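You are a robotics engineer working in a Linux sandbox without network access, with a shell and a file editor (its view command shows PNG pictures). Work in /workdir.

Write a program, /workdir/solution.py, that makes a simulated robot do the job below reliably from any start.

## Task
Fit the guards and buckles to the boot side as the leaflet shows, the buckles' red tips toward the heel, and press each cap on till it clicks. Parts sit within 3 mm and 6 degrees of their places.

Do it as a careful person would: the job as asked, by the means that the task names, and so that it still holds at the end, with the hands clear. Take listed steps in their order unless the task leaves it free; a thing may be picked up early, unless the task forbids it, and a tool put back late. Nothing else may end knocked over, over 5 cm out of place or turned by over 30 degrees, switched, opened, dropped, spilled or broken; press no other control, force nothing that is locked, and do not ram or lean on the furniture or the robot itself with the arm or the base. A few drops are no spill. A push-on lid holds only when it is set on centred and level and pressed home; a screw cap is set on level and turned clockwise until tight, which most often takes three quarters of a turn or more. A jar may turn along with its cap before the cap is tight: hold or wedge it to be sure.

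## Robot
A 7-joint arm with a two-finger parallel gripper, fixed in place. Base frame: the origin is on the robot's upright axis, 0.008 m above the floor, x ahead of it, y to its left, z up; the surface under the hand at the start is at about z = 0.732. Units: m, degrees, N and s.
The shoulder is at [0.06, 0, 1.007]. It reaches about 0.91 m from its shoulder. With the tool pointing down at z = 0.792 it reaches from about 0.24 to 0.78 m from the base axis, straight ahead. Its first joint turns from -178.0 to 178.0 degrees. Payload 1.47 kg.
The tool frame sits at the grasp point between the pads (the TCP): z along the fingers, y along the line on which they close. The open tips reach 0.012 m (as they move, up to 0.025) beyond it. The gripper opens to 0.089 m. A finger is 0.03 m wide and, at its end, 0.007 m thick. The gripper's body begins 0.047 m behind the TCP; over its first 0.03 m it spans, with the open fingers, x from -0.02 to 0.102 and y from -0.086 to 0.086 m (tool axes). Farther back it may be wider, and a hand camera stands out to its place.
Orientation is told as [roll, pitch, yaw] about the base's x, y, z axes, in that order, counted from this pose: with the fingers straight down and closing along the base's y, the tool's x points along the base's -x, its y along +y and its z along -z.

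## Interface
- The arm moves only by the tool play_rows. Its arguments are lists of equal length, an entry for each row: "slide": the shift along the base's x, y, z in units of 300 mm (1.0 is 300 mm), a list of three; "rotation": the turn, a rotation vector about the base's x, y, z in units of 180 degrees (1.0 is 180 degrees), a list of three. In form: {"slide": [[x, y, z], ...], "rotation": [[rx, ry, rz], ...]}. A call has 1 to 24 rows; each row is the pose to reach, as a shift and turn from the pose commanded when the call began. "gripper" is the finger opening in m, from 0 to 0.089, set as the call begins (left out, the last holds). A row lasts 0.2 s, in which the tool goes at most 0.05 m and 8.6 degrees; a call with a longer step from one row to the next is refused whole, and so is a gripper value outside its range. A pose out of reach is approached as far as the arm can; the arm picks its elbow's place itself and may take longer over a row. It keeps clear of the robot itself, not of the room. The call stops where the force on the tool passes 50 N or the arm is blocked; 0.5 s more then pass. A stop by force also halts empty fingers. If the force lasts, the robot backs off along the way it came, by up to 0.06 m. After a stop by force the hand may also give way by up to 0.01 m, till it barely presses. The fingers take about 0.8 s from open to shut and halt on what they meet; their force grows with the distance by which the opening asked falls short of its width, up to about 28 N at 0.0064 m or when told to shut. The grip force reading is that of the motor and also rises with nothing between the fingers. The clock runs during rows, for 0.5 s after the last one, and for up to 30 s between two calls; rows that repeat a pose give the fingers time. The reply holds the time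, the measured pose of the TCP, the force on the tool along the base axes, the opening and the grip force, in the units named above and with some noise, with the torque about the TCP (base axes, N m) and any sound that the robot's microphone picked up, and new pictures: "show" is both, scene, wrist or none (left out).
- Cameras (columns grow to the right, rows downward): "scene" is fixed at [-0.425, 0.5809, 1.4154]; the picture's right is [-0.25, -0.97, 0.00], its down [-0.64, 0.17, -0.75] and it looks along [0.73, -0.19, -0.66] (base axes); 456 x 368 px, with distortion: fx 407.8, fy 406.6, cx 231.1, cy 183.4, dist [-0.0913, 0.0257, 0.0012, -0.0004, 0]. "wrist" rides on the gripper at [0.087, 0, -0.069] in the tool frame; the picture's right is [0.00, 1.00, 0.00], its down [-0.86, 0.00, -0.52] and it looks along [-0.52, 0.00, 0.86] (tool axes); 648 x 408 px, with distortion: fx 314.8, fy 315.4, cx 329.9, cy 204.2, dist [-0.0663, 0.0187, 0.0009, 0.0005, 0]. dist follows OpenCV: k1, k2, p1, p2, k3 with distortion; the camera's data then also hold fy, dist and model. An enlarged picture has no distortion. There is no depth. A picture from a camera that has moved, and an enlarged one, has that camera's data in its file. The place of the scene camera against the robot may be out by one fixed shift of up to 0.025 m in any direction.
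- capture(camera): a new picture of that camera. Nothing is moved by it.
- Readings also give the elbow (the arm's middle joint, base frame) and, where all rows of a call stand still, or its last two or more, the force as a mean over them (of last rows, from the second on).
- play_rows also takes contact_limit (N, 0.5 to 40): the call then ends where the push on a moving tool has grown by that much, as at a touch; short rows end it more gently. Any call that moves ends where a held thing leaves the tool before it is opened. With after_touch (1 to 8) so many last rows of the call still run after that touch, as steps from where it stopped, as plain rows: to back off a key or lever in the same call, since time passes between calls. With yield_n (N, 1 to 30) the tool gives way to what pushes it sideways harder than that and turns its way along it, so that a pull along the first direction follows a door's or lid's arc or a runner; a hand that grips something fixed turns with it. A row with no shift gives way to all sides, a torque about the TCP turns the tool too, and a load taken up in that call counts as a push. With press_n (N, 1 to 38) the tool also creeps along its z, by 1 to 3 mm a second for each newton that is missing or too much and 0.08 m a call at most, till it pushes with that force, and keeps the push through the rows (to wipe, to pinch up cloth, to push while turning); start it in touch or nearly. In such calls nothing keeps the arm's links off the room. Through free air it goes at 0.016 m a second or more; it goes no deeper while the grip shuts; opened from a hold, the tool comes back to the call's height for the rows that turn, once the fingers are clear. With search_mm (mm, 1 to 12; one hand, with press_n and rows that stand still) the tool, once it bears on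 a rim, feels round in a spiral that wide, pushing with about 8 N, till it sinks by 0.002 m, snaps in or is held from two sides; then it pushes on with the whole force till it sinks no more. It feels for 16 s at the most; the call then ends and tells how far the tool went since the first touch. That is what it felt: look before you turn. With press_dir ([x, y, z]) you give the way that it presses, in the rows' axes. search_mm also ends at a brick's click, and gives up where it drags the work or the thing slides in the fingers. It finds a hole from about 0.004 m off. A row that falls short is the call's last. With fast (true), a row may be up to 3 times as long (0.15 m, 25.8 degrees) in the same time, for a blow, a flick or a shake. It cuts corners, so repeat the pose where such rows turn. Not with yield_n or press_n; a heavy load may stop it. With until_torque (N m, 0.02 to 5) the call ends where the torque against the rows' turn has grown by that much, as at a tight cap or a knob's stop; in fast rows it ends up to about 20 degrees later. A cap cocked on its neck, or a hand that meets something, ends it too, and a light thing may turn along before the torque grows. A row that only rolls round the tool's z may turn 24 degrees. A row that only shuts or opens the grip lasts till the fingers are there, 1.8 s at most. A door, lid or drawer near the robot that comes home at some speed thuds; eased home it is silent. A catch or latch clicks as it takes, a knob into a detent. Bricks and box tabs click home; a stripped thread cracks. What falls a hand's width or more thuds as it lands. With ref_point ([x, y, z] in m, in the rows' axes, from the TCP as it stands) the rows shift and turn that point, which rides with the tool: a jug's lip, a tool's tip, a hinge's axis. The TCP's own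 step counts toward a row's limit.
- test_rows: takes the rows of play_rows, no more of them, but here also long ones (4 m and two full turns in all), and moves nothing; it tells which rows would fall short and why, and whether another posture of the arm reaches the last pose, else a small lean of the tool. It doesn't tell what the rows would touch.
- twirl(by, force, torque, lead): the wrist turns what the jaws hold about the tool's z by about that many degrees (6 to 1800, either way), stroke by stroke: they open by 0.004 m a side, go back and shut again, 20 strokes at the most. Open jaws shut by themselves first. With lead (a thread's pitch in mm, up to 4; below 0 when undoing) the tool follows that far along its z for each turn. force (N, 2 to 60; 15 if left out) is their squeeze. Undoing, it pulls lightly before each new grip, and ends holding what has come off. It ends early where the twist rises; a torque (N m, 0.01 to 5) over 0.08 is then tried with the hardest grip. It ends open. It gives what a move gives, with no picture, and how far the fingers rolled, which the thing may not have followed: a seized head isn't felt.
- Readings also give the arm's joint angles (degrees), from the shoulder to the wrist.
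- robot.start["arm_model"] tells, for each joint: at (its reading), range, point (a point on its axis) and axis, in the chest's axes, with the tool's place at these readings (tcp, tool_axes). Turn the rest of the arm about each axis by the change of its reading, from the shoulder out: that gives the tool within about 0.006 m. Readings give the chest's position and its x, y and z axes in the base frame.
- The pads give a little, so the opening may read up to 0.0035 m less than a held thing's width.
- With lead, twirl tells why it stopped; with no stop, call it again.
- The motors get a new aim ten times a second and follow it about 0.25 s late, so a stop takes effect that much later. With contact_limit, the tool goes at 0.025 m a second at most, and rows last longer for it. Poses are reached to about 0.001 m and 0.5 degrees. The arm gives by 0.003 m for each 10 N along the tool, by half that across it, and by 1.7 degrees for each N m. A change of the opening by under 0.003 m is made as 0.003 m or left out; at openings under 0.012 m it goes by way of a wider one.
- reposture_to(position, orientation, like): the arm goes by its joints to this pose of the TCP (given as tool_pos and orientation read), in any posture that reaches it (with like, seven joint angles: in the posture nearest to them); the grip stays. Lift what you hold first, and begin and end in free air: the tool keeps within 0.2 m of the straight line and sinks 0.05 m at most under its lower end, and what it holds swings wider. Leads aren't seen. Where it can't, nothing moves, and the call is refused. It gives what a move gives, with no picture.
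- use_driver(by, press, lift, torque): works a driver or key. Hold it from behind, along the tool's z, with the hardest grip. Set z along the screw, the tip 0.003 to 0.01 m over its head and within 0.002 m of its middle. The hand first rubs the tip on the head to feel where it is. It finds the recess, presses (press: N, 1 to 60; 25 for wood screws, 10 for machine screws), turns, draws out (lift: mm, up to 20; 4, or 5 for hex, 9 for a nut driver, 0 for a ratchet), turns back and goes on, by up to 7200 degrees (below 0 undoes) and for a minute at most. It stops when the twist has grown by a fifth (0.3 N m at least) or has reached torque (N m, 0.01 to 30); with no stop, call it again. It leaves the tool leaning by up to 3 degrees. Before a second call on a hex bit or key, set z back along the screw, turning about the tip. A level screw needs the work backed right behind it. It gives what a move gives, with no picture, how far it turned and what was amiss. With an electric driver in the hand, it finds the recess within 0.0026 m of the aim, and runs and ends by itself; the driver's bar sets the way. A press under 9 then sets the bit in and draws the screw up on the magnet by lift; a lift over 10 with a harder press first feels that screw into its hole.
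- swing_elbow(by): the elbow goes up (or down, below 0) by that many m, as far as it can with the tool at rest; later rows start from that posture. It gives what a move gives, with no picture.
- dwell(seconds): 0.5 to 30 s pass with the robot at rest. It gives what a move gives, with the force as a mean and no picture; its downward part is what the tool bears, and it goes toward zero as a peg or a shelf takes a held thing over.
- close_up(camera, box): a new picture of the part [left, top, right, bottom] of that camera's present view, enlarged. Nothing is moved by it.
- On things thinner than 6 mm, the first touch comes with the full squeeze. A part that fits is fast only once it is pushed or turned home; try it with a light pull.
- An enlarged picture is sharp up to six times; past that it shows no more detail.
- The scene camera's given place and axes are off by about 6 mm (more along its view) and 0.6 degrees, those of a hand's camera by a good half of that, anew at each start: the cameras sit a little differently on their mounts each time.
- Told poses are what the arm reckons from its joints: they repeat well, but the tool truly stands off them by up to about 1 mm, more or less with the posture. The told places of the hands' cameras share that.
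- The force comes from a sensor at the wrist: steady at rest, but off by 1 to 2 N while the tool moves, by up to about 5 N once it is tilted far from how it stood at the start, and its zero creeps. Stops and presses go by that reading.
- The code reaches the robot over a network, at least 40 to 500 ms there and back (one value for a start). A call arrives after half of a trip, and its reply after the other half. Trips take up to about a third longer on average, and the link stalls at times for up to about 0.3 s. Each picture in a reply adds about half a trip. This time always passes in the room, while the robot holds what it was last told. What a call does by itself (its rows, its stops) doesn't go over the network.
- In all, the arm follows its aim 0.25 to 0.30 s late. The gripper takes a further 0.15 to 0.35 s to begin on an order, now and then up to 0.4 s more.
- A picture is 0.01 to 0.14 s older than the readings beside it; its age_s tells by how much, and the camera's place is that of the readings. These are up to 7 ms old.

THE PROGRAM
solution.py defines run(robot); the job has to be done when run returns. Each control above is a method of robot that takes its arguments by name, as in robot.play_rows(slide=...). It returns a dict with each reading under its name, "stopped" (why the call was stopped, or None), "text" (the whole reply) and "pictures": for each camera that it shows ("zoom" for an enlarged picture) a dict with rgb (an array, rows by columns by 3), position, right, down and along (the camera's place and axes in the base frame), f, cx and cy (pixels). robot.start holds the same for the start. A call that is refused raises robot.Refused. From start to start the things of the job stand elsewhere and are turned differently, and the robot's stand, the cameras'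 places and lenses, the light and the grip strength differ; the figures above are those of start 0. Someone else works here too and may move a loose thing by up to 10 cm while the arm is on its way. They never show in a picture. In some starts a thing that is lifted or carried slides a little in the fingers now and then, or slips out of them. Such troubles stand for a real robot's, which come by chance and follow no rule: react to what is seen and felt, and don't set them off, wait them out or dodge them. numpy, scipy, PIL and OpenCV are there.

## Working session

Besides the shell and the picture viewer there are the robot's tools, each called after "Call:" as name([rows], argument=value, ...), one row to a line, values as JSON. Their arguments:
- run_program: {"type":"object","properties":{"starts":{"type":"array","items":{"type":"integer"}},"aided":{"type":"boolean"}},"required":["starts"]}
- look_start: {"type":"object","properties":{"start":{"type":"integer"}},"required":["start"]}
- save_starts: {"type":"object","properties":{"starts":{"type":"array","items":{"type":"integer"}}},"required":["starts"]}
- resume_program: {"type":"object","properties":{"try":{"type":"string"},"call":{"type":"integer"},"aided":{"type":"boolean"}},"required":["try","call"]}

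Start 0 reads:
time_s: 0.0
tool_pos: [0.457, 0.207, 0.9846]
orientation: [0.0, 0.0, 0.0]
force: [0.0, 0.0, 0.0]
moment: [0.0, 0.0, 0.0]
width: 0.089
finger_force: 0.0
joint angles: [27.9, -4.8, -0.4, 119.3, 0.0, 65.4, -152.4]
elbow: [0.085, 0.0129, 1.3031]
chest position: [-0.0, -0.0001, 1.007]
chest axes: [[1.0, -0.0003, 0.0], [0.0003, 1.0, 0.0], [0.0, 0.0, 1.0]]
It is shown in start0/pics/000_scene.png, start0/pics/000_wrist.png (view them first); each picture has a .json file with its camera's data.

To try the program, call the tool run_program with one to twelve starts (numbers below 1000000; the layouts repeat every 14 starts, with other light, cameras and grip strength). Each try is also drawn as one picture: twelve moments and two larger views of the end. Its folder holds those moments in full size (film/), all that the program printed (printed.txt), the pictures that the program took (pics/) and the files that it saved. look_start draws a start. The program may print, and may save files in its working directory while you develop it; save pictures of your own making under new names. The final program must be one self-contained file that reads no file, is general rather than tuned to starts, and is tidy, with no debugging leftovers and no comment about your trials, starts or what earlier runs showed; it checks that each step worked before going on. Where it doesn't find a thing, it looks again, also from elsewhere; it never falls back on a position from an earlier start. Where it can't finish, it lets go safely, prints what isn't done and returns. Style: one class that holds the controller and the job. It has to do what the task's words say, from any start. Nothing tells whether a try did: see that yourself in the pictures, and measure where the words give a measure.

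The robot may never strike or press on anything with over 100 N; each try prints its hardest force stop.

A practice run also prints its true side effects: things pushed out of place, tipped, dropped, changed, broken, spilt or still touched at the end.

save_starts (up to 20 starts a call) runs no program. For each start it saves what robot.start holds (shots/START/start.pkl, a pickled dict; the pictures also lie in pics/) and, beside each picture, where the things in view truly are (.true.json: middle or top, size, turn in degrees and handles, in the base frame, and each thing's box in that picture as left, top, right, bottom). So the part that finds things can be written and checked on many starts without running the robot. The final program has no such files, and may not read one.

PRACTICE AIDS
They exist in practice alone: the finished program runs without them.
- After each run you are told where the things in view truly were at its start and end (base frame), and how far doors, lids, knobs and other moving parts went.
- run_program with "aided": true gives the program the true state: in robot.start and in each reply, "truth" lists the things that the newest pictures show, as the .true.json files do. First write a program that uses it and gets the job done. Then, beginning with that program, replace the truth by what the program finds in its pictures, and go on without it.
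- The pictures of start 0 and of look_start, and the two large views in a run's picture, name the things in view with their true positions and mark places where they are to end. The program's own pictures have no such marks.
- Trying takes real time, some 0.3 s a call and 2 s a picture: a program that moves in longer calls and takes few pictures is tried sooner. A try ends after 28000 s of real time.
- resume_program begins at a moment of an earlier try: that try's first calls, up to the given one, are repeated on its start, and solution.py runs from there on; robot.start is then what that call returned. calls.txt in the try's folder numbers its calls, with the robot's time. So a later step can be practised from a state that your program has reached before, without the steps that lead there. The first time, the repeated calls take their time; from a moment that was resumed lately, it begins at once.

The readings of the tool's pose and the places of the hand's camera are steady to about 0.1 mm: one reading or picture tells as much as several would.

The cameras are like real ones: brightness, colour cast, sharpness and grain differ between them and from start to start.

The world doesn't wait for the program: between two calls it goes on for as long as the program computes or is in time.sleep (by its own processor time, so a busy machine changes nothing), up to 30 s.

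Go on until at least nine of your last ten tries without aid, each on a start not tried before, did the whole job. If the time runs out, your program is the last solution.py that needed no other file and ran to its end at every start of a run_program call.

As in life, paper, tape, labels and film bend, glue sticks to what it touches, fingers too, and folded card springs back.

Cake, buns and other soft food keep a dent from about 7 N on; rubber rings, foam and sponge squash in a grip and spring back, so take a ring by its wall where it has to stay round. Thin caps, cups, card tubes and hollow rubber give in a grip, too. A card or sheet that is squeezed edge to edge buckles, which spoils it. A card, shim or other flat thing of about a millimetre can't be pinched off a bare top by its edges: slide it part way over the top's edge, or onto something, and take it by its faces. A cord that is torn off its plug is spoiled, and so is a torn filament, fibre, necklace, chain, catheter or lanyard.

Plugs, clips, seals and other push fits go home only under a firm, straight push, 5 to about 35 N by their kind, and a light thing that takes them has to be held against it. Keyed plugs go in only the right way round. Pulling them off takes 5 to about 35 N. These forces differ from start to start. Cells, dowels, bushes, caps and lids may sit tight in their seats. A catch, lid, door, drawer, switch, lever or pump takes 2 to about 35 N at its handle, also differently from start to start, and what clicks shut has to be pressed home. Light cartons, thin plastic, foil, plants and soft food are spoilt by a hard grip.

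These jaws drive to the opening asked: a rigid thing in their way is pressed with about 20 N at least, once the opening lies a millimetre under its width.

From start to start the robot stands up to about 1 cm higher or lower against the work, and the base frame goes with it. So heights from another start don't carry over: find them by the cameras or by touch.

```bash
cd /workdir; ls -laR . | head -50; cat start0/pics/*.json; nproc; free -g; python3 -c "import cv2, scipy, numpy; print(cv2.__version__, scipy.__version__, numpy.__version__)"
```

```text
.:
total 16
drwxr-xr-x  4 agent agent 4096 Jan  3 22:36 .
drwxr-xr-x 22 root  root  4096 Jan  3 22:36 ..
drwxr-xr-x  2 agent agent 4096 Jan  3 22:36 pics
drwxr-xr-x  3 agent agent 4096 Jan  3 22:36 start0

./pics:
total 8
drwxr-xr-x 2 agent agent 4096 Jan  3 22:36 .
drwxr-xr-x 4 agent agent 4096 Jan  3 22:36 ..

./start0:
total 12
drwxr-xr-x 3 agent agent 4096 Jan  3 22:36 .
drwxr-xr-x 4 agent agent 4096 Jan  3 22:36 ..
drwxr-xr-x 2 agent agent 4096 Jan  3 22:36 pics

./start0/pics:
total 608
drwxr-xr-x 2 agent agent   4096 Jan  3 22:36 .
drwxr-xr-x 3 agent agent   4096 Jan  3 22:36 ..
-rw-r--r-- 1 agent agent    276 Jan  1  1970 000_scene.json
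-rw-r--r-- 1 agent agent 272169 Jan  1  1970 000_scene.png
-rw-r--r-- 1 agent agent    269 Jan  1  1970 000_wrist.json
-rw-r--r-- 1 agent agent 329137 Jan  1  1970 000_wrist.png
{"position": [-0.425, 0.5809, 1.4154], "right": [-0.2535, -0.9673, 0.0], "down": [-0.6354, 0.1665, -0.754], "along": [0.7294, -0.1911, -0.6568], "f": 407.8, "cx": 231.1, "cy": 183.4, "fy": 406.6, "dist": [-0.0913, 0.0257, 0.0012, -0.0004, 0], "model": "radial", "age_s": 0.02}{"position": [0.3695, 0.2064, 1.054], "right": [0.0, 1.0, 0.0003], "down": [0.8556, -0.0001, 0.5176], "along": [0.5176, 0.0003, -0.8556], "f": 314.8, "cx": 329.9, "cy": 204.2, "fy": 315.4, "dist": [-0.0663, 0.0187, 0.0009, 0.0005, 0], "model": "radial", "age_s": 0.023}2
               total        used        free      shared  buff/cache   available
Mem:               3           0           3           0           0           3
Swap:              0           0           0
4.12.0 1.16.1 2.3.5
```

View /workdir/start0/pics/000_scene.png

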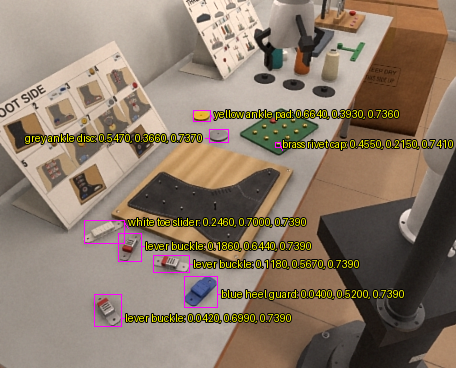

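View /workdir/start0/pics/000_wrist.png

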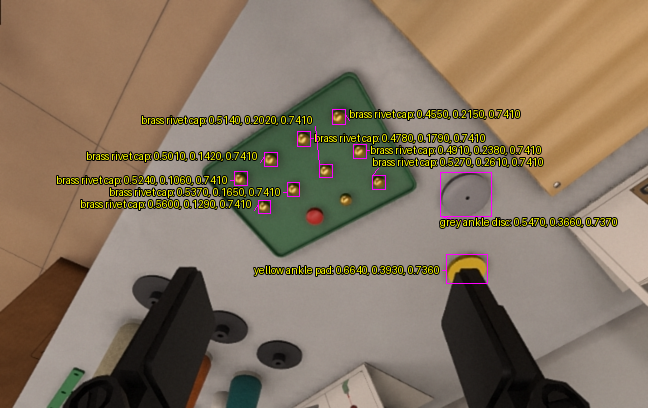

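Call:
save_starts(starts=[0,1,2,3,4,5,6,7,8,9,10,11,12,13])

```text
shots/0: start.pkl, pics/000_scene.true.json, pics/000_wrist.true.json
shots/1: start.pkl, pics/000_scene.true.json, pics/000_wrist.true.json
shots/2: start.pkl, pics/000_scene.true.json, pics/000_wrist.true.json
shots/3: start.pkl, pics/000_scene.true.json, pics/000_wrist.true.json
shots/4: start.pkl, pics/000_scene.true.json, pics/000_wrist.true.json
shots/5: start.pkl, pics/000_scene.true.json, pics/000_wrist.true.json
shots/6: start.pkl, pics/000_scene.true.json, pics/000_wrist.true.json
shots/7: start.pkl, pics/000_scene.true.json, pics/000_wrist.true.json
shots/8: start.pkl, pics/000_scene.true.json, pics/000_wrist.true.json
shots/9: start.pkl, pics/000_scene.true.json, pics/000_wrist.true.json
shots/10: start.pkl, pics/000_scene.true.json, pics/000_wrist.true.json
shots/11: start.pkl, pics/000_scene.true.json, pics/000_wrist.true.json
shots/12: start.pkl, pics/000_scene.true.json, pics/000_wrist.true.json
shots/13: start.pkl, pics/000_scene.true.json, pics/000_wrist.true.json
```

Call:
look_start(start=1)

```text
time_s: 0.0
tool_pos: [0.4598, 0.2716, 1.0113]
orientation: [0.0, 0.0, 0.0]
force: [0.0, 0.0, 0.0]
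moment: [0.0, 0.0, 0.0]
width: 0.0887
finger_force: 0.1
joint angles: [29.7, 1.2, 4.6, 108.2, -0.1, 70.6, -145.7]
elbow: [0.1091, 0.0331, 1.299]
chest position: [0.0, -0.0, 1.0069]
chest axes: [[1.0, -0.0004, 0.0], [0.0004, 1.0, 0.0], [0.0, 0.0, 1.0]]
pictures: runs/002_start1/pics/000_scene.png, runs/002_start1/pics/000_wrist.png
```

```bash
cd /workdir; ls -R shots/0; cat shots/0/pics/000_scene.true.json; echo; cat shots/0/pics/000_wrist.true.json; python3 -c "
import pickle
d=pickle.load(open('shots/0/start.pkl','rb'))
for k,v in d.items():
    if k=='pictures':
        for c,p in v.items(): print(c,{a:(b if a!='rgb' else b.shape) for a,b in p.items()})
    else: print(k,v)
"
```

```text
shots/0:
pics
start.pkl

shots/0/pics:
000_scene.json
000_scene.png
000_scene.true.json
000_wrist.json
000_wrist.png
000_wrist.true.json
{"time_s": 0.0, "things": [{"name": "blue heel guard", "centre": [0.04, 0.52, 0.739], "size": [0.072, 0.03, 0.014], "yaw": -53.0, "tilt": 0, "foot_top_z": [0.732, 0.746], "box": [184, 276, 217, 307]}, {"name": "white toe slider", "centre": [0.246, 0.7, 0.739], "size": [0.092, 0.024, 0.014], "yaw": 112.0, "tilt": 0, "foot_top_z": [0.732, 0.746], "box": [84, 220, 124, 243]}, {"name": "lever buckle", "centre": [0.118, 0.567, 0.739], "size": [0.074, 0.021, 0.015], "yaw": -120.0, "tilt": 0, "foot_top_z": [0.732, 0.747], "box": [153, 255, 189, 272]}, {"name": "lever buckle", "centre": [0.042, 0.699, 0.739], "size": [0.074, 0.021, 0.015], "yaw": -154.0, "tilt": 0, "foot_top_z": [0.732, 0.747], "box": [94, 294, 121, 326]}, {"name": "lever buckle", "centre": [0.186, 0.644, 0.739], "size": [0.074, 0.021, 0.015], "yaw": -31.0, "tilt": 0, "foot_top_z": [0.732, 0.747], "box": [118, 233, 141, 261]}, {"name": "yellow ankle pad", "centre": [0.664, 0.393, 0.736], "size":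 [0.052, 0.052, 0.008], "yaw": -121.0, "tilt": 0, "foot_top_z": [0.732, 0.74], "box": [193, 110, 210, 121]}, {"name": "grey ankle disc", "centre": [0.547, 0.366, 0.737], "size": [0.056, 0.056, 0.01], "yaw": -57.0, "tilt": 0, "foot_top_z": [0.732, 0.742], "box": [209, 129, 228, 142]}, {"name": "brass rivet cap", "centre": [0.455, 0.215, 0.741], "size": [0.013, 0.013, 0.01], "yaw": -58.0, "tilt": 0, "foot_top_z": [0.736, 0.746], "box": [275, 142, 280, 147]}, {"name": "brass rivet cap", "centre": [0.478, 0.179, 0.741], "size": [0.013, 0.013, 0.01], "yaw": -58.0, "tilt": 0, "foot_top_z": [0.736, 0.746]}, {"name": "brass rivet cap", "centre": [0.501, 0.142, 0.741], "size": [0.013, 0.013, 0.01], "yaw": -58.0, "tilt": 0, "foot_top_z": [0.736, 0.746]}, {"name": "brass rivet cap", "centre": [0.524, 0.106, 0.741], "size": [0.013, 0.013, 0.01], "yaw": -58.0, "tilt": 0, "foot_top_z": [0.736, 0.746]}, {"name": "brass rivet cap", "centre": [0.491, 0.238, 0.741], "size": [0.013, 0.013, 0.01], "yaw": -58.0, "tilt": 0, "foot_top_z": [0.736, 0.746]}, {"name": "brass rivet cap", "centre": [0.514, 0.202, 0.741], "size": [0.013, 0.013, 0.01], "yaw": -58.0, "tilt": 0, "foot_top_z": [0.736, 0.746]}, {"name": "brass rivet cap", "centre": [0.537, 0.165, 0.741], "size": [0.013, 0.013, 0.01], "yaw": -58.0, "tilt": 0, "foot_top_z": [0.736, 0.746]}, {"name": "brass rivet cap", "centre": [0.56, 0.129, 0.741], "size": [0.013, 0.013, 0.01], "yaw": -58.0, "tilt": 0, "foot_top_z": [0.736, 0.746]}, {"name": "brass rivet cap", "centre": [0.527, 0.261, 0.741], "size": [0.013, 0.013, 0.01], "yaw": -58.0, "tilt": 0, "foot_top_z": [0.736, 0.746]}]}
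{"time_s": 0.0, "things": [{"name": "blue heel guard", "centre": [0.04, 0.52, 0.739], "size": [0.072, 0.03, 0.014], "yaw": -53.0, "tilt": 0, "foot_top_z": [0.732, 0.746]}, {"name": "white toe slider", "centre": [0.246, 0.7, 0.739], "size": [0.092, 0.024, 0.014], "yaw": 112.0, "tilt": 0, "foot_top_z": [0.732, 0.746]}, {"name": "lever buckle", "centre": [0.118, 0.567, 0.739], "size": [0.074, 0.021, 0.015], "yaw": -120.0, "tilt": 0, "foot_top_z": [0.732, 0.747]}, {"name": "lever buckle", "centre": [0.042, 0.699, 0.739], "size": [0.074, 0.021, 0.015], "yaw": -154.0, "tilt": 0, "foot_top_z": [0.732, 0.747]}, {"name": "lever buckle", "centre": [0.186, 0.644, 0.739], "size": [0.074, 0.021, 0.015], "yaw": -31.0, "tilt": 0, "foot_top_z": [0.732, 0.747]}, {"name": "yellow ankle pad", "centre": [0.664, 0.393, 0.736], "size": [0.052, 0.052, 0.008], "yaw": -121.0, "tilt": 0, "foot_top_z": [0.732, 0.74], "box": [446, 254, 487, 283]}, {"name": "grey ankle disc", "centre": [0.547, 0.366, 0.737], "size": [0.056, 0.056, 0.01], "yaw": -57.0, "tilt": 0, "foot_top_z": [0.732, 0.742], "box": [440, 172, 491, 216]}, {"name": "brass rivet cap", "centre": [0.455, 0.215, 0.741], "size": [0.013, 0.013, 0.01], "yaw": -58.0, "tilt": 0, "foot_top_z": [0.736, 0.746], "box": [332, 109, 345, 124]}, {"name": "brass rivet cap", "centre": [0.478, 0.179, 0.741], "size": [0.013, 0.013, 0.01], "yaw": -58.0, "tilt": 0, "foot_top_z": [0.736, 0.746], "box": [297, 131, 310, 146]}, {"name": "brass rivet cap", "centre": [0.501, 0.142, 0.741], "size": [0.013, 0.013, 0.01], "yaw": -58.0, "tilt": 0, "foot_top_z": [0.736, 0.746], "box": [264, 152, 277, 166]}, {"name": "brass rivet cap", "centre": [0.524, 0.106, 0.741], "size": [0.013, 0.013, 0.01], "yaw": -58.0, "tilt": 0, "foot_top_z": [0.736, 0.746], "box": [234, 171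, 247, 185]}, {"name": "brass rivet cap", "centre": [0.491, 0.238, 0.741], "size": [0.013, 0.013, 0.01], "yaw": -58.0, "tilt": 0, "foot_top_z": [0.736, 0.746], "box": [353, 144, 366, 158]}, {"name": "brass rivet cap", "centre": [0.514, 0.202, 0.741], "size": [0.013, 0.013, 0.01], "yaw": -58.0, "tilt": 0, "foot_top_z": [0.736, 0.746], "box": [319, 164, 332, 177]}, {"name": "brass rivet cap", "centre": [0.537, 0.165, 0.741], "size": [0.013, 0.013, 0.01], "yaw": -58.0, "tilt": 0, "foot_top_z": [0.736, 0.746], "box": [287, 182, 299, 196]}, {"name": "brass rivet cap", "centre": [0.56, 0.129, 0.741], "size": [0.013, 0.013, 0.01], "yaw": -58.0, "tilt": 0, "foot_top_z": [0.736, 0.746], "box": [258, 200, 270, 213]}, {"name": "brass rivet cap", "centre": [0.527, 0.261, 0.741], "size": [0.013, 0.013, 0.01], "yaw": -58.0, "tilt": 0, "foot_top_z": [0.736, 0.746], "box": [372, 175, 385, 189]}]}stopped None
text time_s: 0.0
tool_pos: [0.457, 0.207, 0.9846]
orientation: [0.0, 0.0, 0.0]
force: [0.0, 0.0, 0.0]
moment: [0.0, 0.0, 0.0]
width: 0.089
finger_force: 0.0
joint angles: [27.9, -4.8, -0.4, 119.3, 0.0, 65.4, -152.4]
elbow: [0.085, 0.0129, 1.3031]
chest position: [-0.0, -0.0001, 1.007]
chest axes: [[1.0, -0.0003, 0.0], [0.0003, 1.0, 0.0], [0.0, 0.0, 1.0]]
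time_s 0.0
tool_pos [0.457, 0.207, 0.9846]
orientation [0.0, 0.0, 0.0]
force [0.0, 0.0, 0.0]
moment [0.0, 0.0, 0.0]
width 0.089
finger_force 0.0
joint angles [27.9, -4.8, -0.4, 119.3, 0.0, 65.4, -152.4]
elbow [0.085, 0.0129, 1.3031]
chest position [-0.0, -0.0001, 1.007]
chest axes [[1.0, -0.0003, 0.0], [0.0003, 1.0, 0.0], [0.0, 0.0, 1.0]]
scene {'position': array([-0.425 ,  0.5809,  1.4154]), 'right': array([-0.2535, -0.9673,  0.    ]), 'down': array([-0.6354,  0.1665, -0.754 ]), 'along': array([ 0.7294, -0.1911, -0.6568]), 'f': 407.8, 'cx': 231.1, 'cy': 183.4, 'fy': 406.6, 'dist': array([-0.0913,  0.0257,  0.0012, -0.0004,  0.    ]), 'model': 'radial', 'age_s': 0.02, 'rgb': (368, 456, 3)}
wrist {'position': array([0.3695, 0.2064, 1.054 ]), 'right': array([0.e+00, 1.e+00, 3.e-04]), 'down': array([ 8.556e-01, -1.000e-04,  5.176e-01]), 'along': array([ 5.176e-01,  3.000e-04, -8.556e-01]), 'f': 314.8, 'cx': 329.9, 'cy': 204.2, 'fy': 315.4, 'dist': array([-0.0663,  0.0187,  0.0009,  0.0005,  0.    ]), 'model': 'radial', 'age_s': 0.023, 'rgb': (408, 648, 3)}
arm_model {'at': [27.95, -4.76, -0.37, 119.34, -0.03, 65.42, -152.4], 'range': [[-175.0, 175.0], [-116.0, 118.0], [-175.0, 175.0], [-3.0, 181.0], [-175.0, 175.0], [-95.0, 178.0], [-175.0, 175.0]], 'point': [[0.06, 0.0, 0.0], [0.06, 0.0, 0.0], [0.0385, -0.0114, 0.292], [0.0849, 0.0128, 0.2963], [0.3895, 0.172, 0.2244], [0.3895, 0.172, 0.2244], [0.4569, 0.2072, 0.1274]], 'axis': [[0.0, 0.0, 1.0], [-0.4687, 0.8834, 0.0], [-0.0733, -0.0389, 0.9966], [-0.4629, 0.8864, 0.0005], [0.806, 0.4212, -0.4159], [-0.4631, 0.8863, 0.0], [0.0001, 0.0001, -1.0]], 'slides': [False, False, False, False, False, False, False], 'tcp': [0.4569, 0.2072, -0.0224], 'tool_axes': [[-1.0, 0.0002, -0.0001], [0.0002, 1.0, 0.0001], [0.0001, 0.0001, -1.0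]]}
```

```bash
cd /workdir; mkdir -p tmp; python3 -c "
import pickle,cv2,numpy as np
ims=[];w=[]
for i in range(14):
    d=pickle.load(open(f'shots/{i}/start.pkl','rb'))
    print(i,d['tool_pos'],d['orientation'],d['pictures']['scene']['position'],d['pictures']['scene']['rgb'].shape,d['pictures']['wrist']['rgb'].shape)
    ims.append(d['pictures']['scene']['rgb'][:,:,::-1]); w.append(d['pictures']['wrist']['rgb'][:,:,::-1])
ims+= [ims[0]*0]*2
cv2.imwrite('tmp/scenes.png',np.vstack([np.hstack(ims[i*4:i*4+4]) for i in range(4)]))
w+=[w[0]*0]
cv2.imwrite('tmp/wrists.png',np.vstack([np.hstack(w[i*3:i*3+3]) for i in range(5)]))
"
```

```text
0 [0.457, 0.207, 0.9846] [0.0, 0.0, 0.0] [-0.425   0.5809  1.4154] (368, 456, 3) (408, 648, 3)
1 [0.4598, 0.2716, 1.0113] [0.0, 0.0, 0.0] [ 0.5828 -0.3599  1.5686] (368, 456, 3) (408, 648, 3)
2 [0.4256, 0.2132, 1.0294] [0.0, 0.0, 0.0] [ 0.4441 -0.5427  1.1482] (368, 456, 3) (408, 648, 3)
3 [0.4232, 0.0665, 1.0988] [0.0, 0.0, -0.1] [ 0.3885 -0.8357  1.139 ] (368, 456, 3) (408, 648, 3)
4 [0.1529, 0.325, 1.0054] [0.0, 0.0, 0.0] [-0.1225  0.1054  2.1201] (368, 456, 3) (408, 648, 3)
5 [0.4546, -0.0873, 1.0195] [-0.1, 0.1, 0.0] [-0.2889 -0.5542  1.1713] (368, 456, 3) (408, 648, 3)
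6 [0.4178, 0.1977, 1.023] [0.0, 0.1, 0.0] [ 0.1107 -0.2241  2.1437] (368, 456, 3) (408, 648, 3)
7 [0.1835, 0.4288, 1.0071] [0.0, 0.0, 0.0] [0.3633 0.0042 1.8141] (368, 456, 3) (408, 648, 3)
8 [0.447, 0.0781, 1.0243] [-0.1, 0.0, 0.0] [ 0.3748 -0.5215  1.1186] (368, 456, 3) (408, 648, 3)
9 [0.1211, 0.3937, 1.0425] [0.0, 0.0, 0.0] [ 0.6672 -0.5856  1.1157] (368, 456, 3) (408, 648, 3)
10 [0.2373, 0.3534, 1.0669] [0.0, 0.0, 0.0] [ 0.0819 -0.7223  1.1798] (368, 456, 3) (408, 648, 3)
11 [0.4156, 0.2071, 1.0701] [0.0, 0.0, 0.1] [ 0.0454 -0.7575  1.4439] (368, 456, 3) (408, 648, 3)
12 [0.1448, 0.4636, 1.041] [-0.1, 0.0, 0.1] [ 0.6829 -0.328   1.4278] (368, 456, 3) (408, 648, 3)
13 [0.453, 0.2829, 0.9914] [0.0, 0.0, 0.0] [ 0.118  -0.5954  1.3682] (368, 456, 3) (408, 648, 3)
```

View /workdir/tmp/scenes.png

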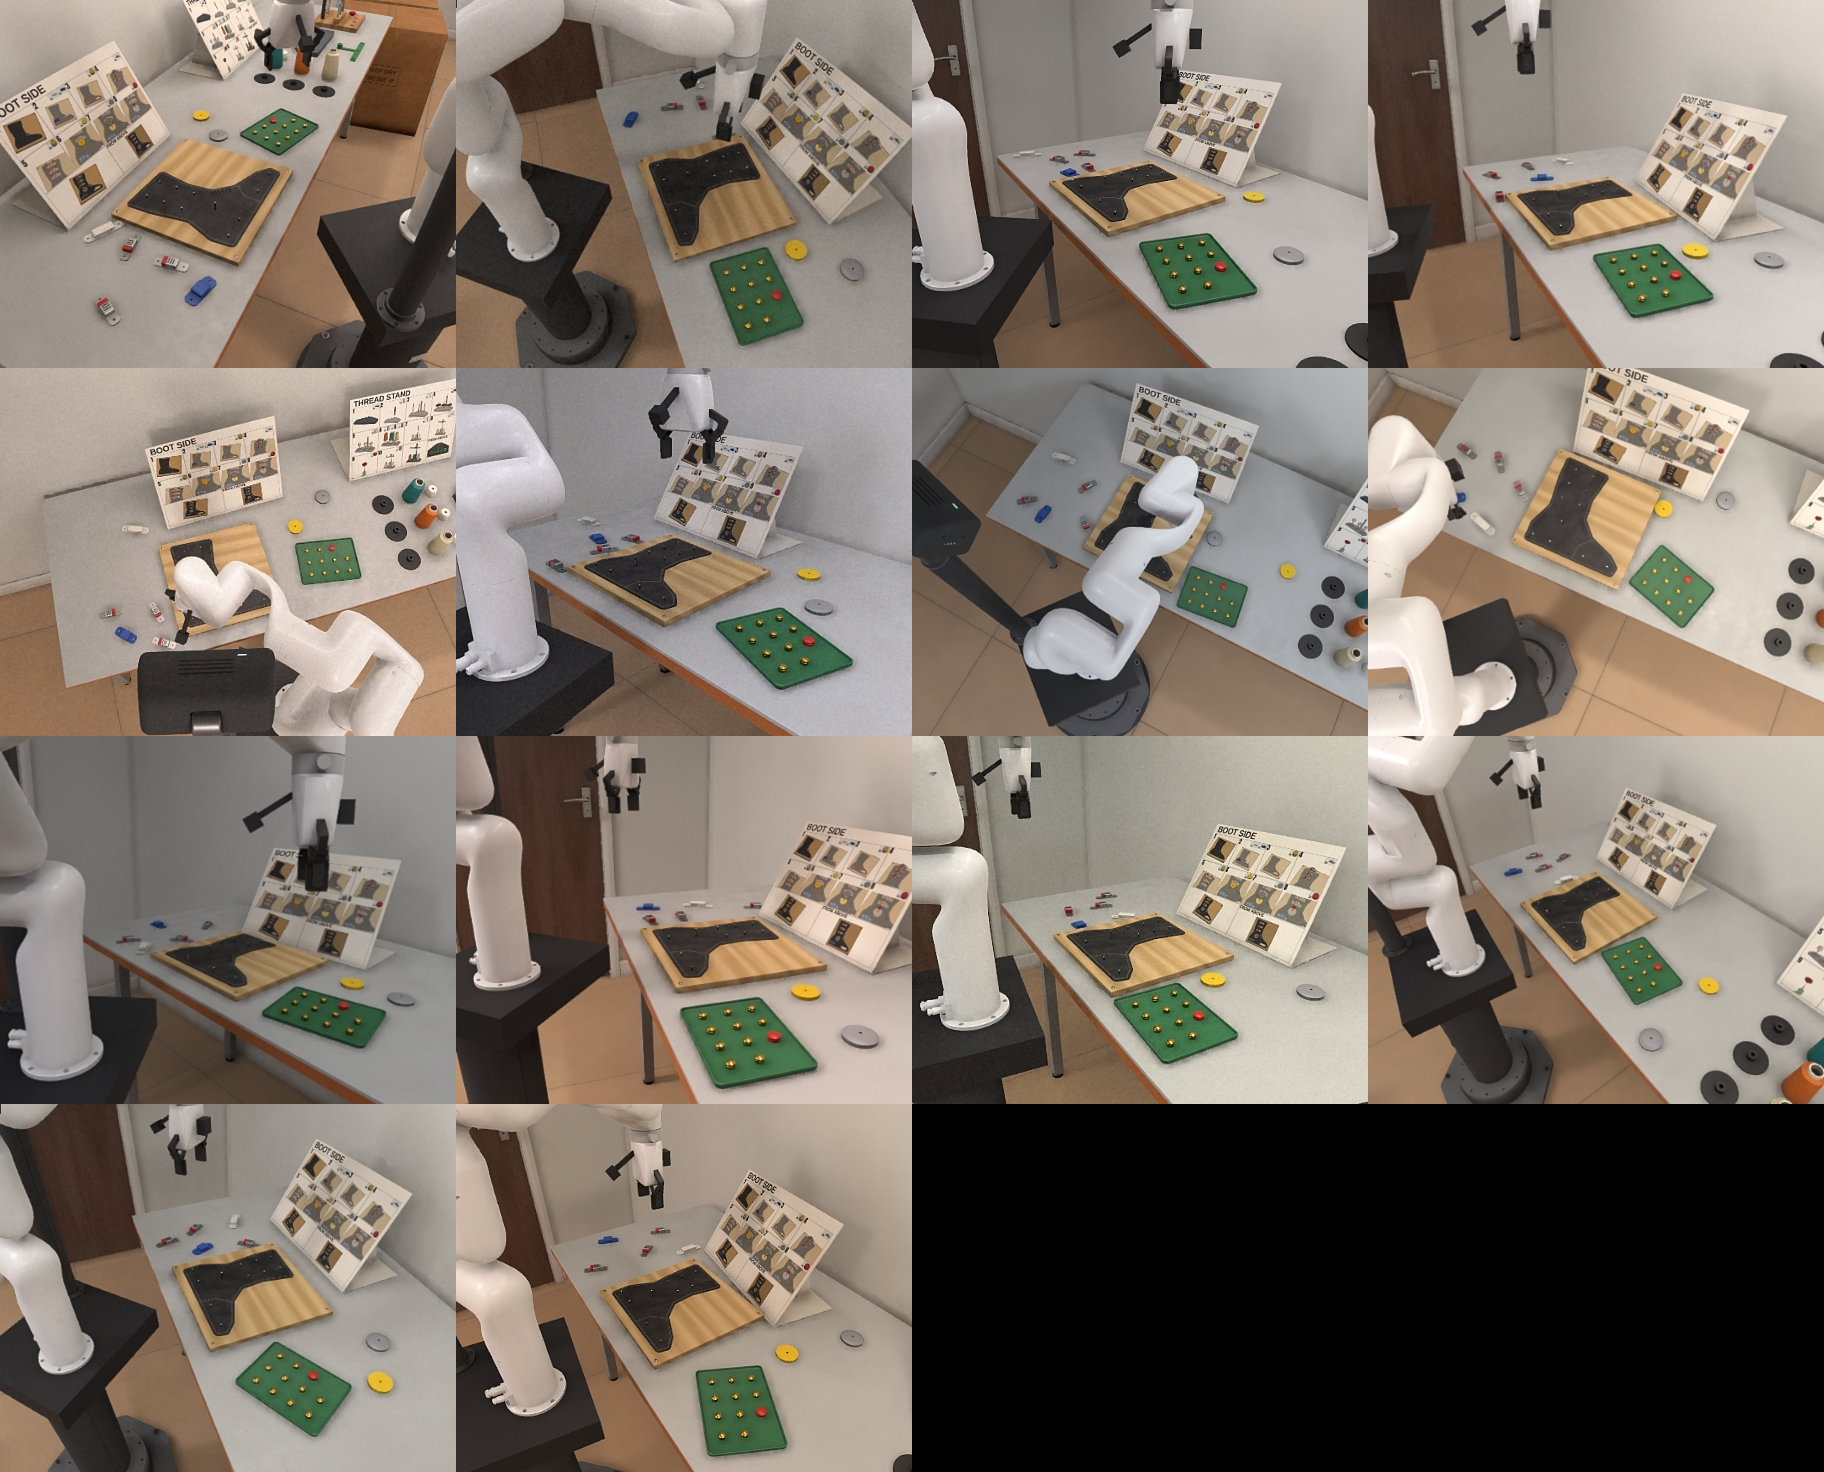

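View /workdir/tmp/wrists.png

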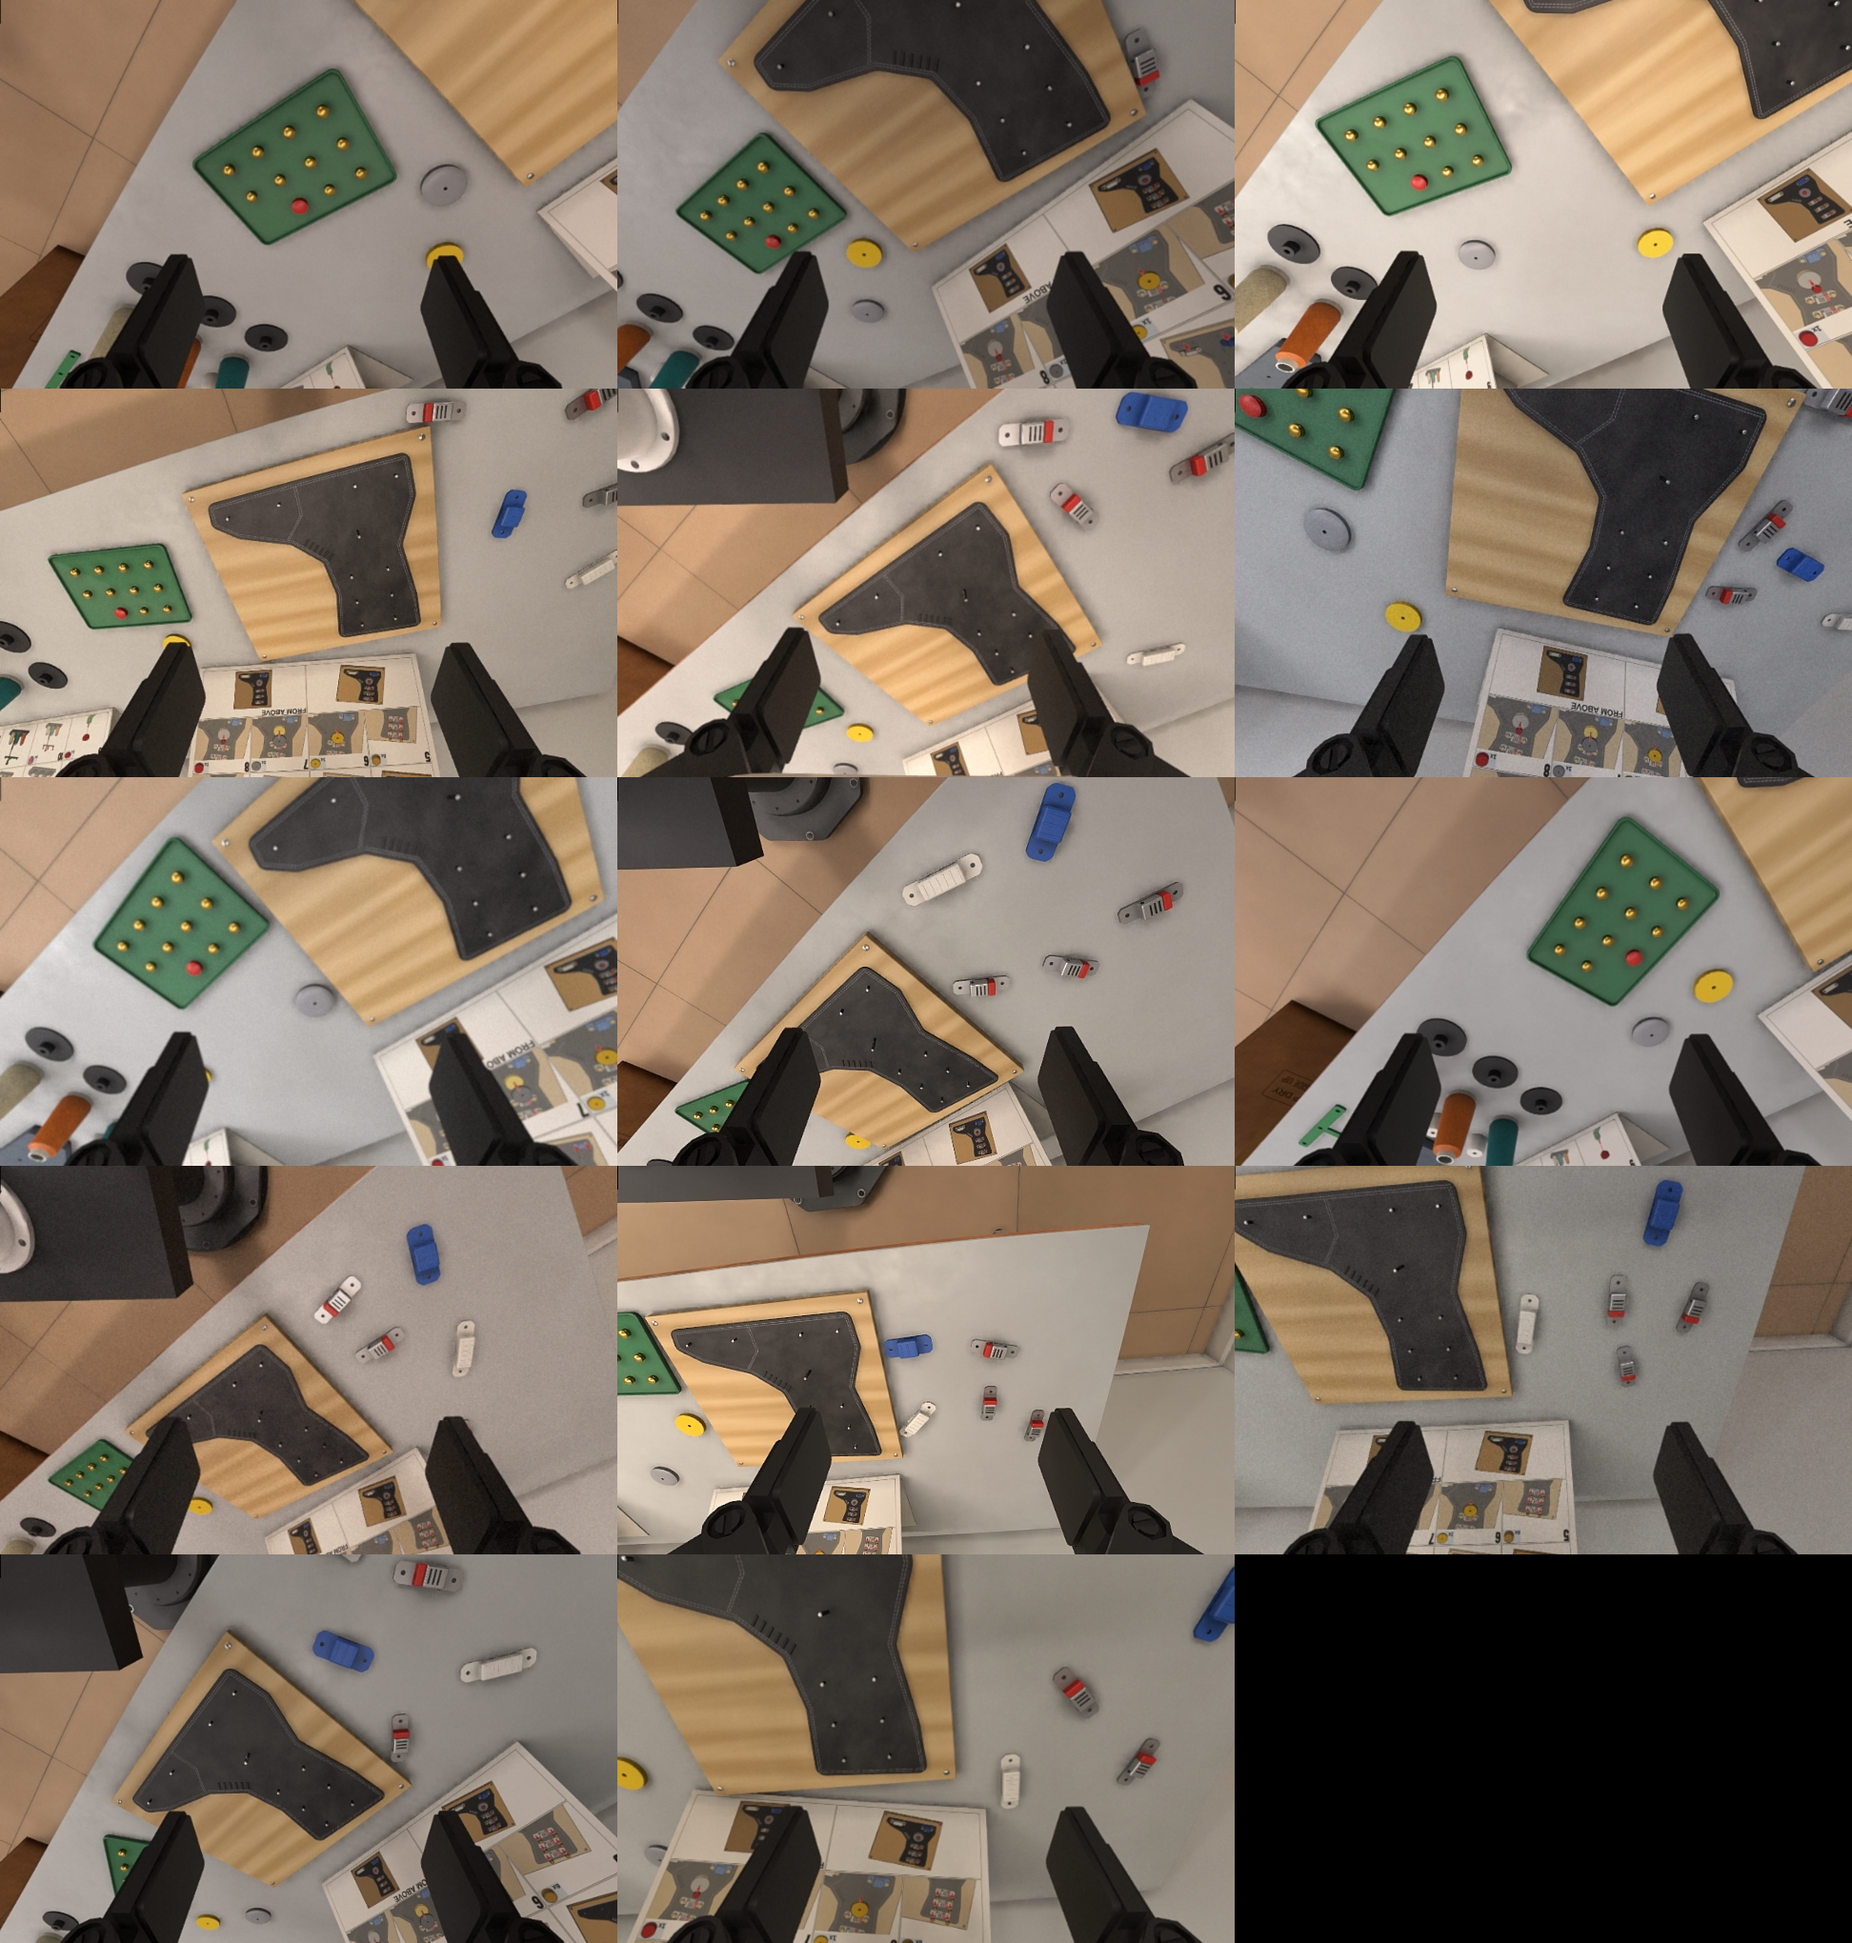

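```bash
cd /workdir; cat > solution.py <<'E'
import numpy as np, json
def run(robot):
    print(json.dumps(robot.start.get('truth')))
    for box in ([275,75,445,235],[290,80,370,150],[350,90,440,160],[275,120,360,190],[335,130,430,200],[270,160,400,225]):
        r=robot.close_up(camera='scene',box=box)
        print(r['text'], {k:(v.shape if k=='rgb' else v) for k,v in r['pictures']['zoom'].items()})
    print(r.keys())
    r=robot.close_up(camera='wrist',box=[350,160,458,228])
    print(r['text'], {k:(v.shape if k=='rgb' else v) for k,v in r['pictures']['zoom'].items()})
E
python3 - <<'E'
import json
for i in range(14):
    s={}
    for c in ('scene','wrist'):
        for t in json.load(open(f'/workdir/shots/{i}/pics/000_{c}.true.json'))['things']:
            s[(t['name'],tuple(t.get('centre',t.get('top',[]))))]=t
    print(i,len(s),sorted(set(k[0] for k in s)))
E
```

```text
0 16 ['blue heel guard', 'brass rivet cap', 'grey ankle disc', 'lever buckle', 'white toe slider', 'yellow ankle pad']
1 16 ['blue heel guard', 'brass rivet cap', 'grey ankle disc', 'lever buckle', 'white toe slider', 'yellow ankle pad']
2 16 ['blue heel guard', 'brass rivet cap', 'grey ankle disc', 'lever buckle', 'white toe slider', 'yellow ankle pad']
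3 16 ['blue heel guard', 'brass rivet cap', 'grey ankle disc', 'lever buckle', 'white toe slider', 'yellow ankle pad']
4 10 ['blue heel guard', 'brass rivet cap', 'grey ankle disc', 'lever buckle', 'red ankle cap', 'white toe slider', 'yellow ankle pad']
5 16 ['blue heel guard', 'brass rivet cap', 'grey ankle disc', 'lever buckle', 'white toe slider', 'yellow ankle pad']
6 16 ['blue heel guard', 'brass rivet cap', 'grey ankle disc', 'lever buckle', 'white toe slider', 'yellow ankle pad']
7 12 ['blue heel guard', 'brass rivet cap', 'grey ankle disc', 'lever buckle', 'red ankle cap', 'white toe slider', 'yellow ankle pad']
8 16 ['blue heel guard', 'brass rivet cap', 'grey ankle disc', 'lever buckle', 'white toe slider', 'yellow ankle pad']
9 16 ['blue heel guard', 'brass rivet cap', 'grey ankle disc', 'lever buckle', 'white toe slider', 'yellow ankle pad']
10 16 ['blue heel guard', 'brass rivet cap', 'grey ankle disc', 'lever buckle', 'white toe slider', 'yellow ankle pad']
11 14 ['blue heel guard', 'brass rivet cap', 'grey ankle disc', 'lever buckle', 'red ankle cap', 'white toe slider', 'yellow ankle pad']
12 16 ['blue heel guard', 'brass rivet cap', 'grey ankle disc', 'lever buckle', 'white toe slider', 'yellow ankle pad']
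13 16 ['blue heel guard', 'brass rivet cap', 'grey ankle disc', 'lever buckle', 'white toe slider', 'yellow ankle pad']
```

Call:
run_program(starts=[10], aided=true)

```text
start 10: the program ran to its end; ended at 2 s after 7 calls; force stops 0; side effects: none; picture: runs/003_start10/film.png
truly, at the start (base frame, m): blue heel guard middle [0.365, 0.317, 0.75], turned -81.0 degrees; white toe slider middle [0.513, 0.326, 0.75], turned -35.0 degrees; lever buckle middle [0.477, 0.45, 0.75], turned 0.0 degrees; lever buckle middle [0.369, 0.448, 0.75], turned 80.0 degrees; lever buckle middle [0.528, 0.538, 0.75], turned -4.0 degrees; yellow ankle pad middle [0.53, -0.097, 0.747], turned 131.0 degrees; grey ankle disc middle [0.683, -0.226, 0.748], turned 52.0 degrees; brass rivet cap middle [0.339, -0.119, 0.752], turned -88.0 degrees; brass rivet cap middle [0.34, -0.162, 0.752], turned -88.0 degrees; brass rivet cap middle [0.342, -0.205, 0.752], turned -88.0 degrees; brass rivet cap middle [0.343, -0.248, 0.752], turned -88.0 degrees; brass rivet cap middle [0.382, -0.117, 0.752], turned -88.0 degrees; brass rivet cap middle [0.383, -0.16, 0.752], turned -88.0 degrees; brass rivet cap middle [0.385, -0.203, 0.752], turned -88.0 degrees; brass rivet cap middle [0.386, -0.246, 0.752], turned -88.0 degrees; brass rivet cap middle [0.424, -0.115, 0.752], turned -88.0 degrees
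truly, at the end (base frame, m): blue heel guard middle [0.365, 0.317, 0.75], turned -81.0 degrees; white toe slider middle [0.513, 0.326, 0.75], turned -35.0 degrees; lever buckle middle [0.477, 0.45, 0.75], turned 0.0 degrees; lever buckle middle [0.369, 0.448, 0.75], turned 80.0 degrees; lever buckle middle [0.528, 0.538, 0.75], turned -4.0 degrees; yellow ankle pad middle [0.53, -0.097, 0.747], turned 131.0 degrees; grey ankle disc middle [0.683, -0.226, 0.748], turned 52.0 degrees; brass rivet cap middle [0.339, -0.119, 0.752], turned -88.0 degrees; brass rivet cap middle [0.34, -0.162, 0.752], turned -88.0 degrees; brass rivet cap middle [0.342, -0.205, 0.752], turned -88.0 degrees; brass rivet cap middle [0.343, -0.248, 0.752], turned -88.0 degrees; brass rivet cap middle [0.382, -0.117, 0.752], turned -88.0 degrees; brass rivet cap middle [0.383, -0.16, 0.752], turned -88.0 degrees; brass rivet cap middle [0.385, -0.203, 0.752], turned -88.0 degrees; brass rivet cap middle [0.386, -0.246, 0.752], turned -88.0 degrees; brass rivet cap middle [0.424, -0.115, 0.752], turned -88.0 degrees
0.246, 0.752], "size": [0.013, 0.013, 0.01], "yaw": -88.0, "tilt": 0, "foot_top_z": [0.747, 0.757]}, {"name": "brass rivet cap", "centre": [0.424, -0.115, 0.752], "size": [0.013, 0.013, 0.01], "yaw": -88.0, "tilt": 0, "foot_top_z": [0.747, 0.757]}]
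2.25 times; it has an f, cx and cy of its own {'position': array([ 0.0819, -0.7223,  1.1798]), 'right': array([ 0.9027, -0.4303,  0.    ]), 'down': array([-0.1565, -0.3285, -0.9315]), 'along': array([ 0.4008,  0.8408, -0.3639]), 'f': 921.6, 'cx': -70.3, 'cy': 253.2, 'age_s': 0.104, 'rgb': (373, 456, 3)}
5.18 times; it has an f, cx and cy of its own {'position': array([ 0.0819, -0.7223,  1.1798]), 'right': array([ 0.9027, -0.4303,  0.    ]), 'down': array([-0.1565, -0.3285, -0.9315]), 'along': array([ 0.4008,  0.8408, -0.3639]), 'f': 2117.5, 'cx': -290.9, 'cy': 546.5, 'age_s': 0.11, 'rgb': (373, 456, 3)}
4.79 times; it has an f, cx and cy of its own {'position': array([ 0.0819, -0.7223,  1.1798]), 'right': array([ 0.9027, -0.4303,  0.    ]), 'down': array([-0.1565, -0.3285, -0.9315]), 'along': array([ 0.4008,  0.8408, -0.3639]), 'f': 1959.8, 'cx': -574.7, 'cy': 474.4, 'age_s': 0.093, 'rgb': (373, 456, 3)}
5.24 times; it has an f, cx and cy of its own {'position': array([ 0.0819, -0.7223,  1.1798]), 'right': array([ 0.9027, -0.4303,  0.    ]), 'down': array([-0.1565, -0.3285, -0.9315]), 'along': array([ 0.4008,  0.8408, -0.3639]), 'f': 2143.0, 'cx': -228.9, 'cy': 337.6, 'age_s': 0.109, 'rgb': (373, 456, 3)}
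4.60 times; it has an f, cx and cy of its own {'position': array([ 0.0819, -0.7223,  1.1798]), 'right': array([ 0.9027, -0.4303,  0.    ]), 'down': array([-0.1565, -0.3285, -0.9315]), 'along': array([ 0.4008,  0.8408, -0.3639]), 'f': 1882.1, 'cx': -481.2, 'cy': 273.7, 'age_s': 0.081, 'rgb': (373, 456, 3)}
3.43 times; it has an f, cx and cy of its own {'position': array([ 0.0819, -0.7223,  1.1798]), 'right': array([ 0.9027, -0.4303,  0.    ]), 'down': array([-0.1565, -0.3285, -0.9315]), 'along': array([ 0.4008,  0.8408, -0.3639]), 'f': 1404.4, 'cx': -133.8, 'cy': 154.7, 'age_s': 0.107, 'rgb': (373, 456, 3)}
dict_keys(['stopped', 'text', '3.43 times; it has an f, cx and cy of its own', 'truth', 'pictures'])
5.92 times; it has an f, cx and cy of its own {'position': array([0.1499, 0.3526, 1.1364]), 'right': array([ 4.e-04,  1.e+00, -6.e-04]), 'down': array([ 0.8549, -0.    ,  0.519 ]), 'along': array([ 5.190e-01, -7.000e-04, -8.549e-01]), 'f': 1862.6, 'cx': -119.0, 'cy': 266.7, 'age_s': 0.1, 'rgb': (411, 648, 3)}
```

```bash
cd /workdir; ls -R runs/003_start10; cat runs/003_start10/calls.txt; cat > mont.py <<'E'
import sys,cv2,numpy as np
def mont(files,out,cols=3,scale=1.0):
    ims=[cv2.imread(f) if isinstance(f,str) else f for f in files]
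    h=max(i.shape[0] for i in ims);w=max(i.shape[1] for i in ims)
    rows=(len(ims)+cols-1)//cols
    M=np.zeros((rows*h,cols*w,3),np.uint8)
    for k,i in enumerate(ims):
        y,x=k//cols*h,k%cols*w
        M[y:y+i.shape[0],x:x+i.shape[1]]=i
        if isinstance(files[k],str): cv2.putText(M,files[k].split('/')[-1][:-4],(x+3,y+14),0,0.45,(0,255,255),1)
    if scale!=1: M=cv2.resize(M,None,fx=scale,fy=scale,interpolation=cv2.INTER_AREA if scale<1 else cv2.INTER_CUBIC)
    cv2.imwrite(out,M)
if __name__=='__main__':
    mont(sys.argv[4:],sys.argv[1],int(sys.argv[2]),float(sys.argv[3]))
E
python3 mont.py tmp/m.png 3 1.2 $(ls runs/003_start10/pics/*zoom*.png | head -6)
```

```text
runs/003_start10:
calls.txt
film
film.png
pics
printed.txt
solution.py

runs/003_start10/film:
00_0s.png
01_0s.png
02_0s.png
03_0s.png
04_0s.png
05_0s.png
06_2s.png
07_2s.png
08_2s.png
09_2s.png
10_2s.png
11_2s.png

runs/003_start10/pics:
000_scene.json
000_scene.png
000_wrist.json
000_wrist.png
001_zoom.json
001_zoom.png
002_zoom.json
002_zoom.png
003_zoom.json
003_zoom.png
004_zoom.json
004_zoom.png
005_zoom.json
005_zoom.png
006_zoom.json
006_zoom.png
007_zoom.json
007_zoom.png
1 0.1 s close_up
2 0.3 s close_up
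3 0.6 s close_up
4 0.8 s close_up
5 1.1 s close_up
6 1.3 s close_up
7 1.6 s close_up
```

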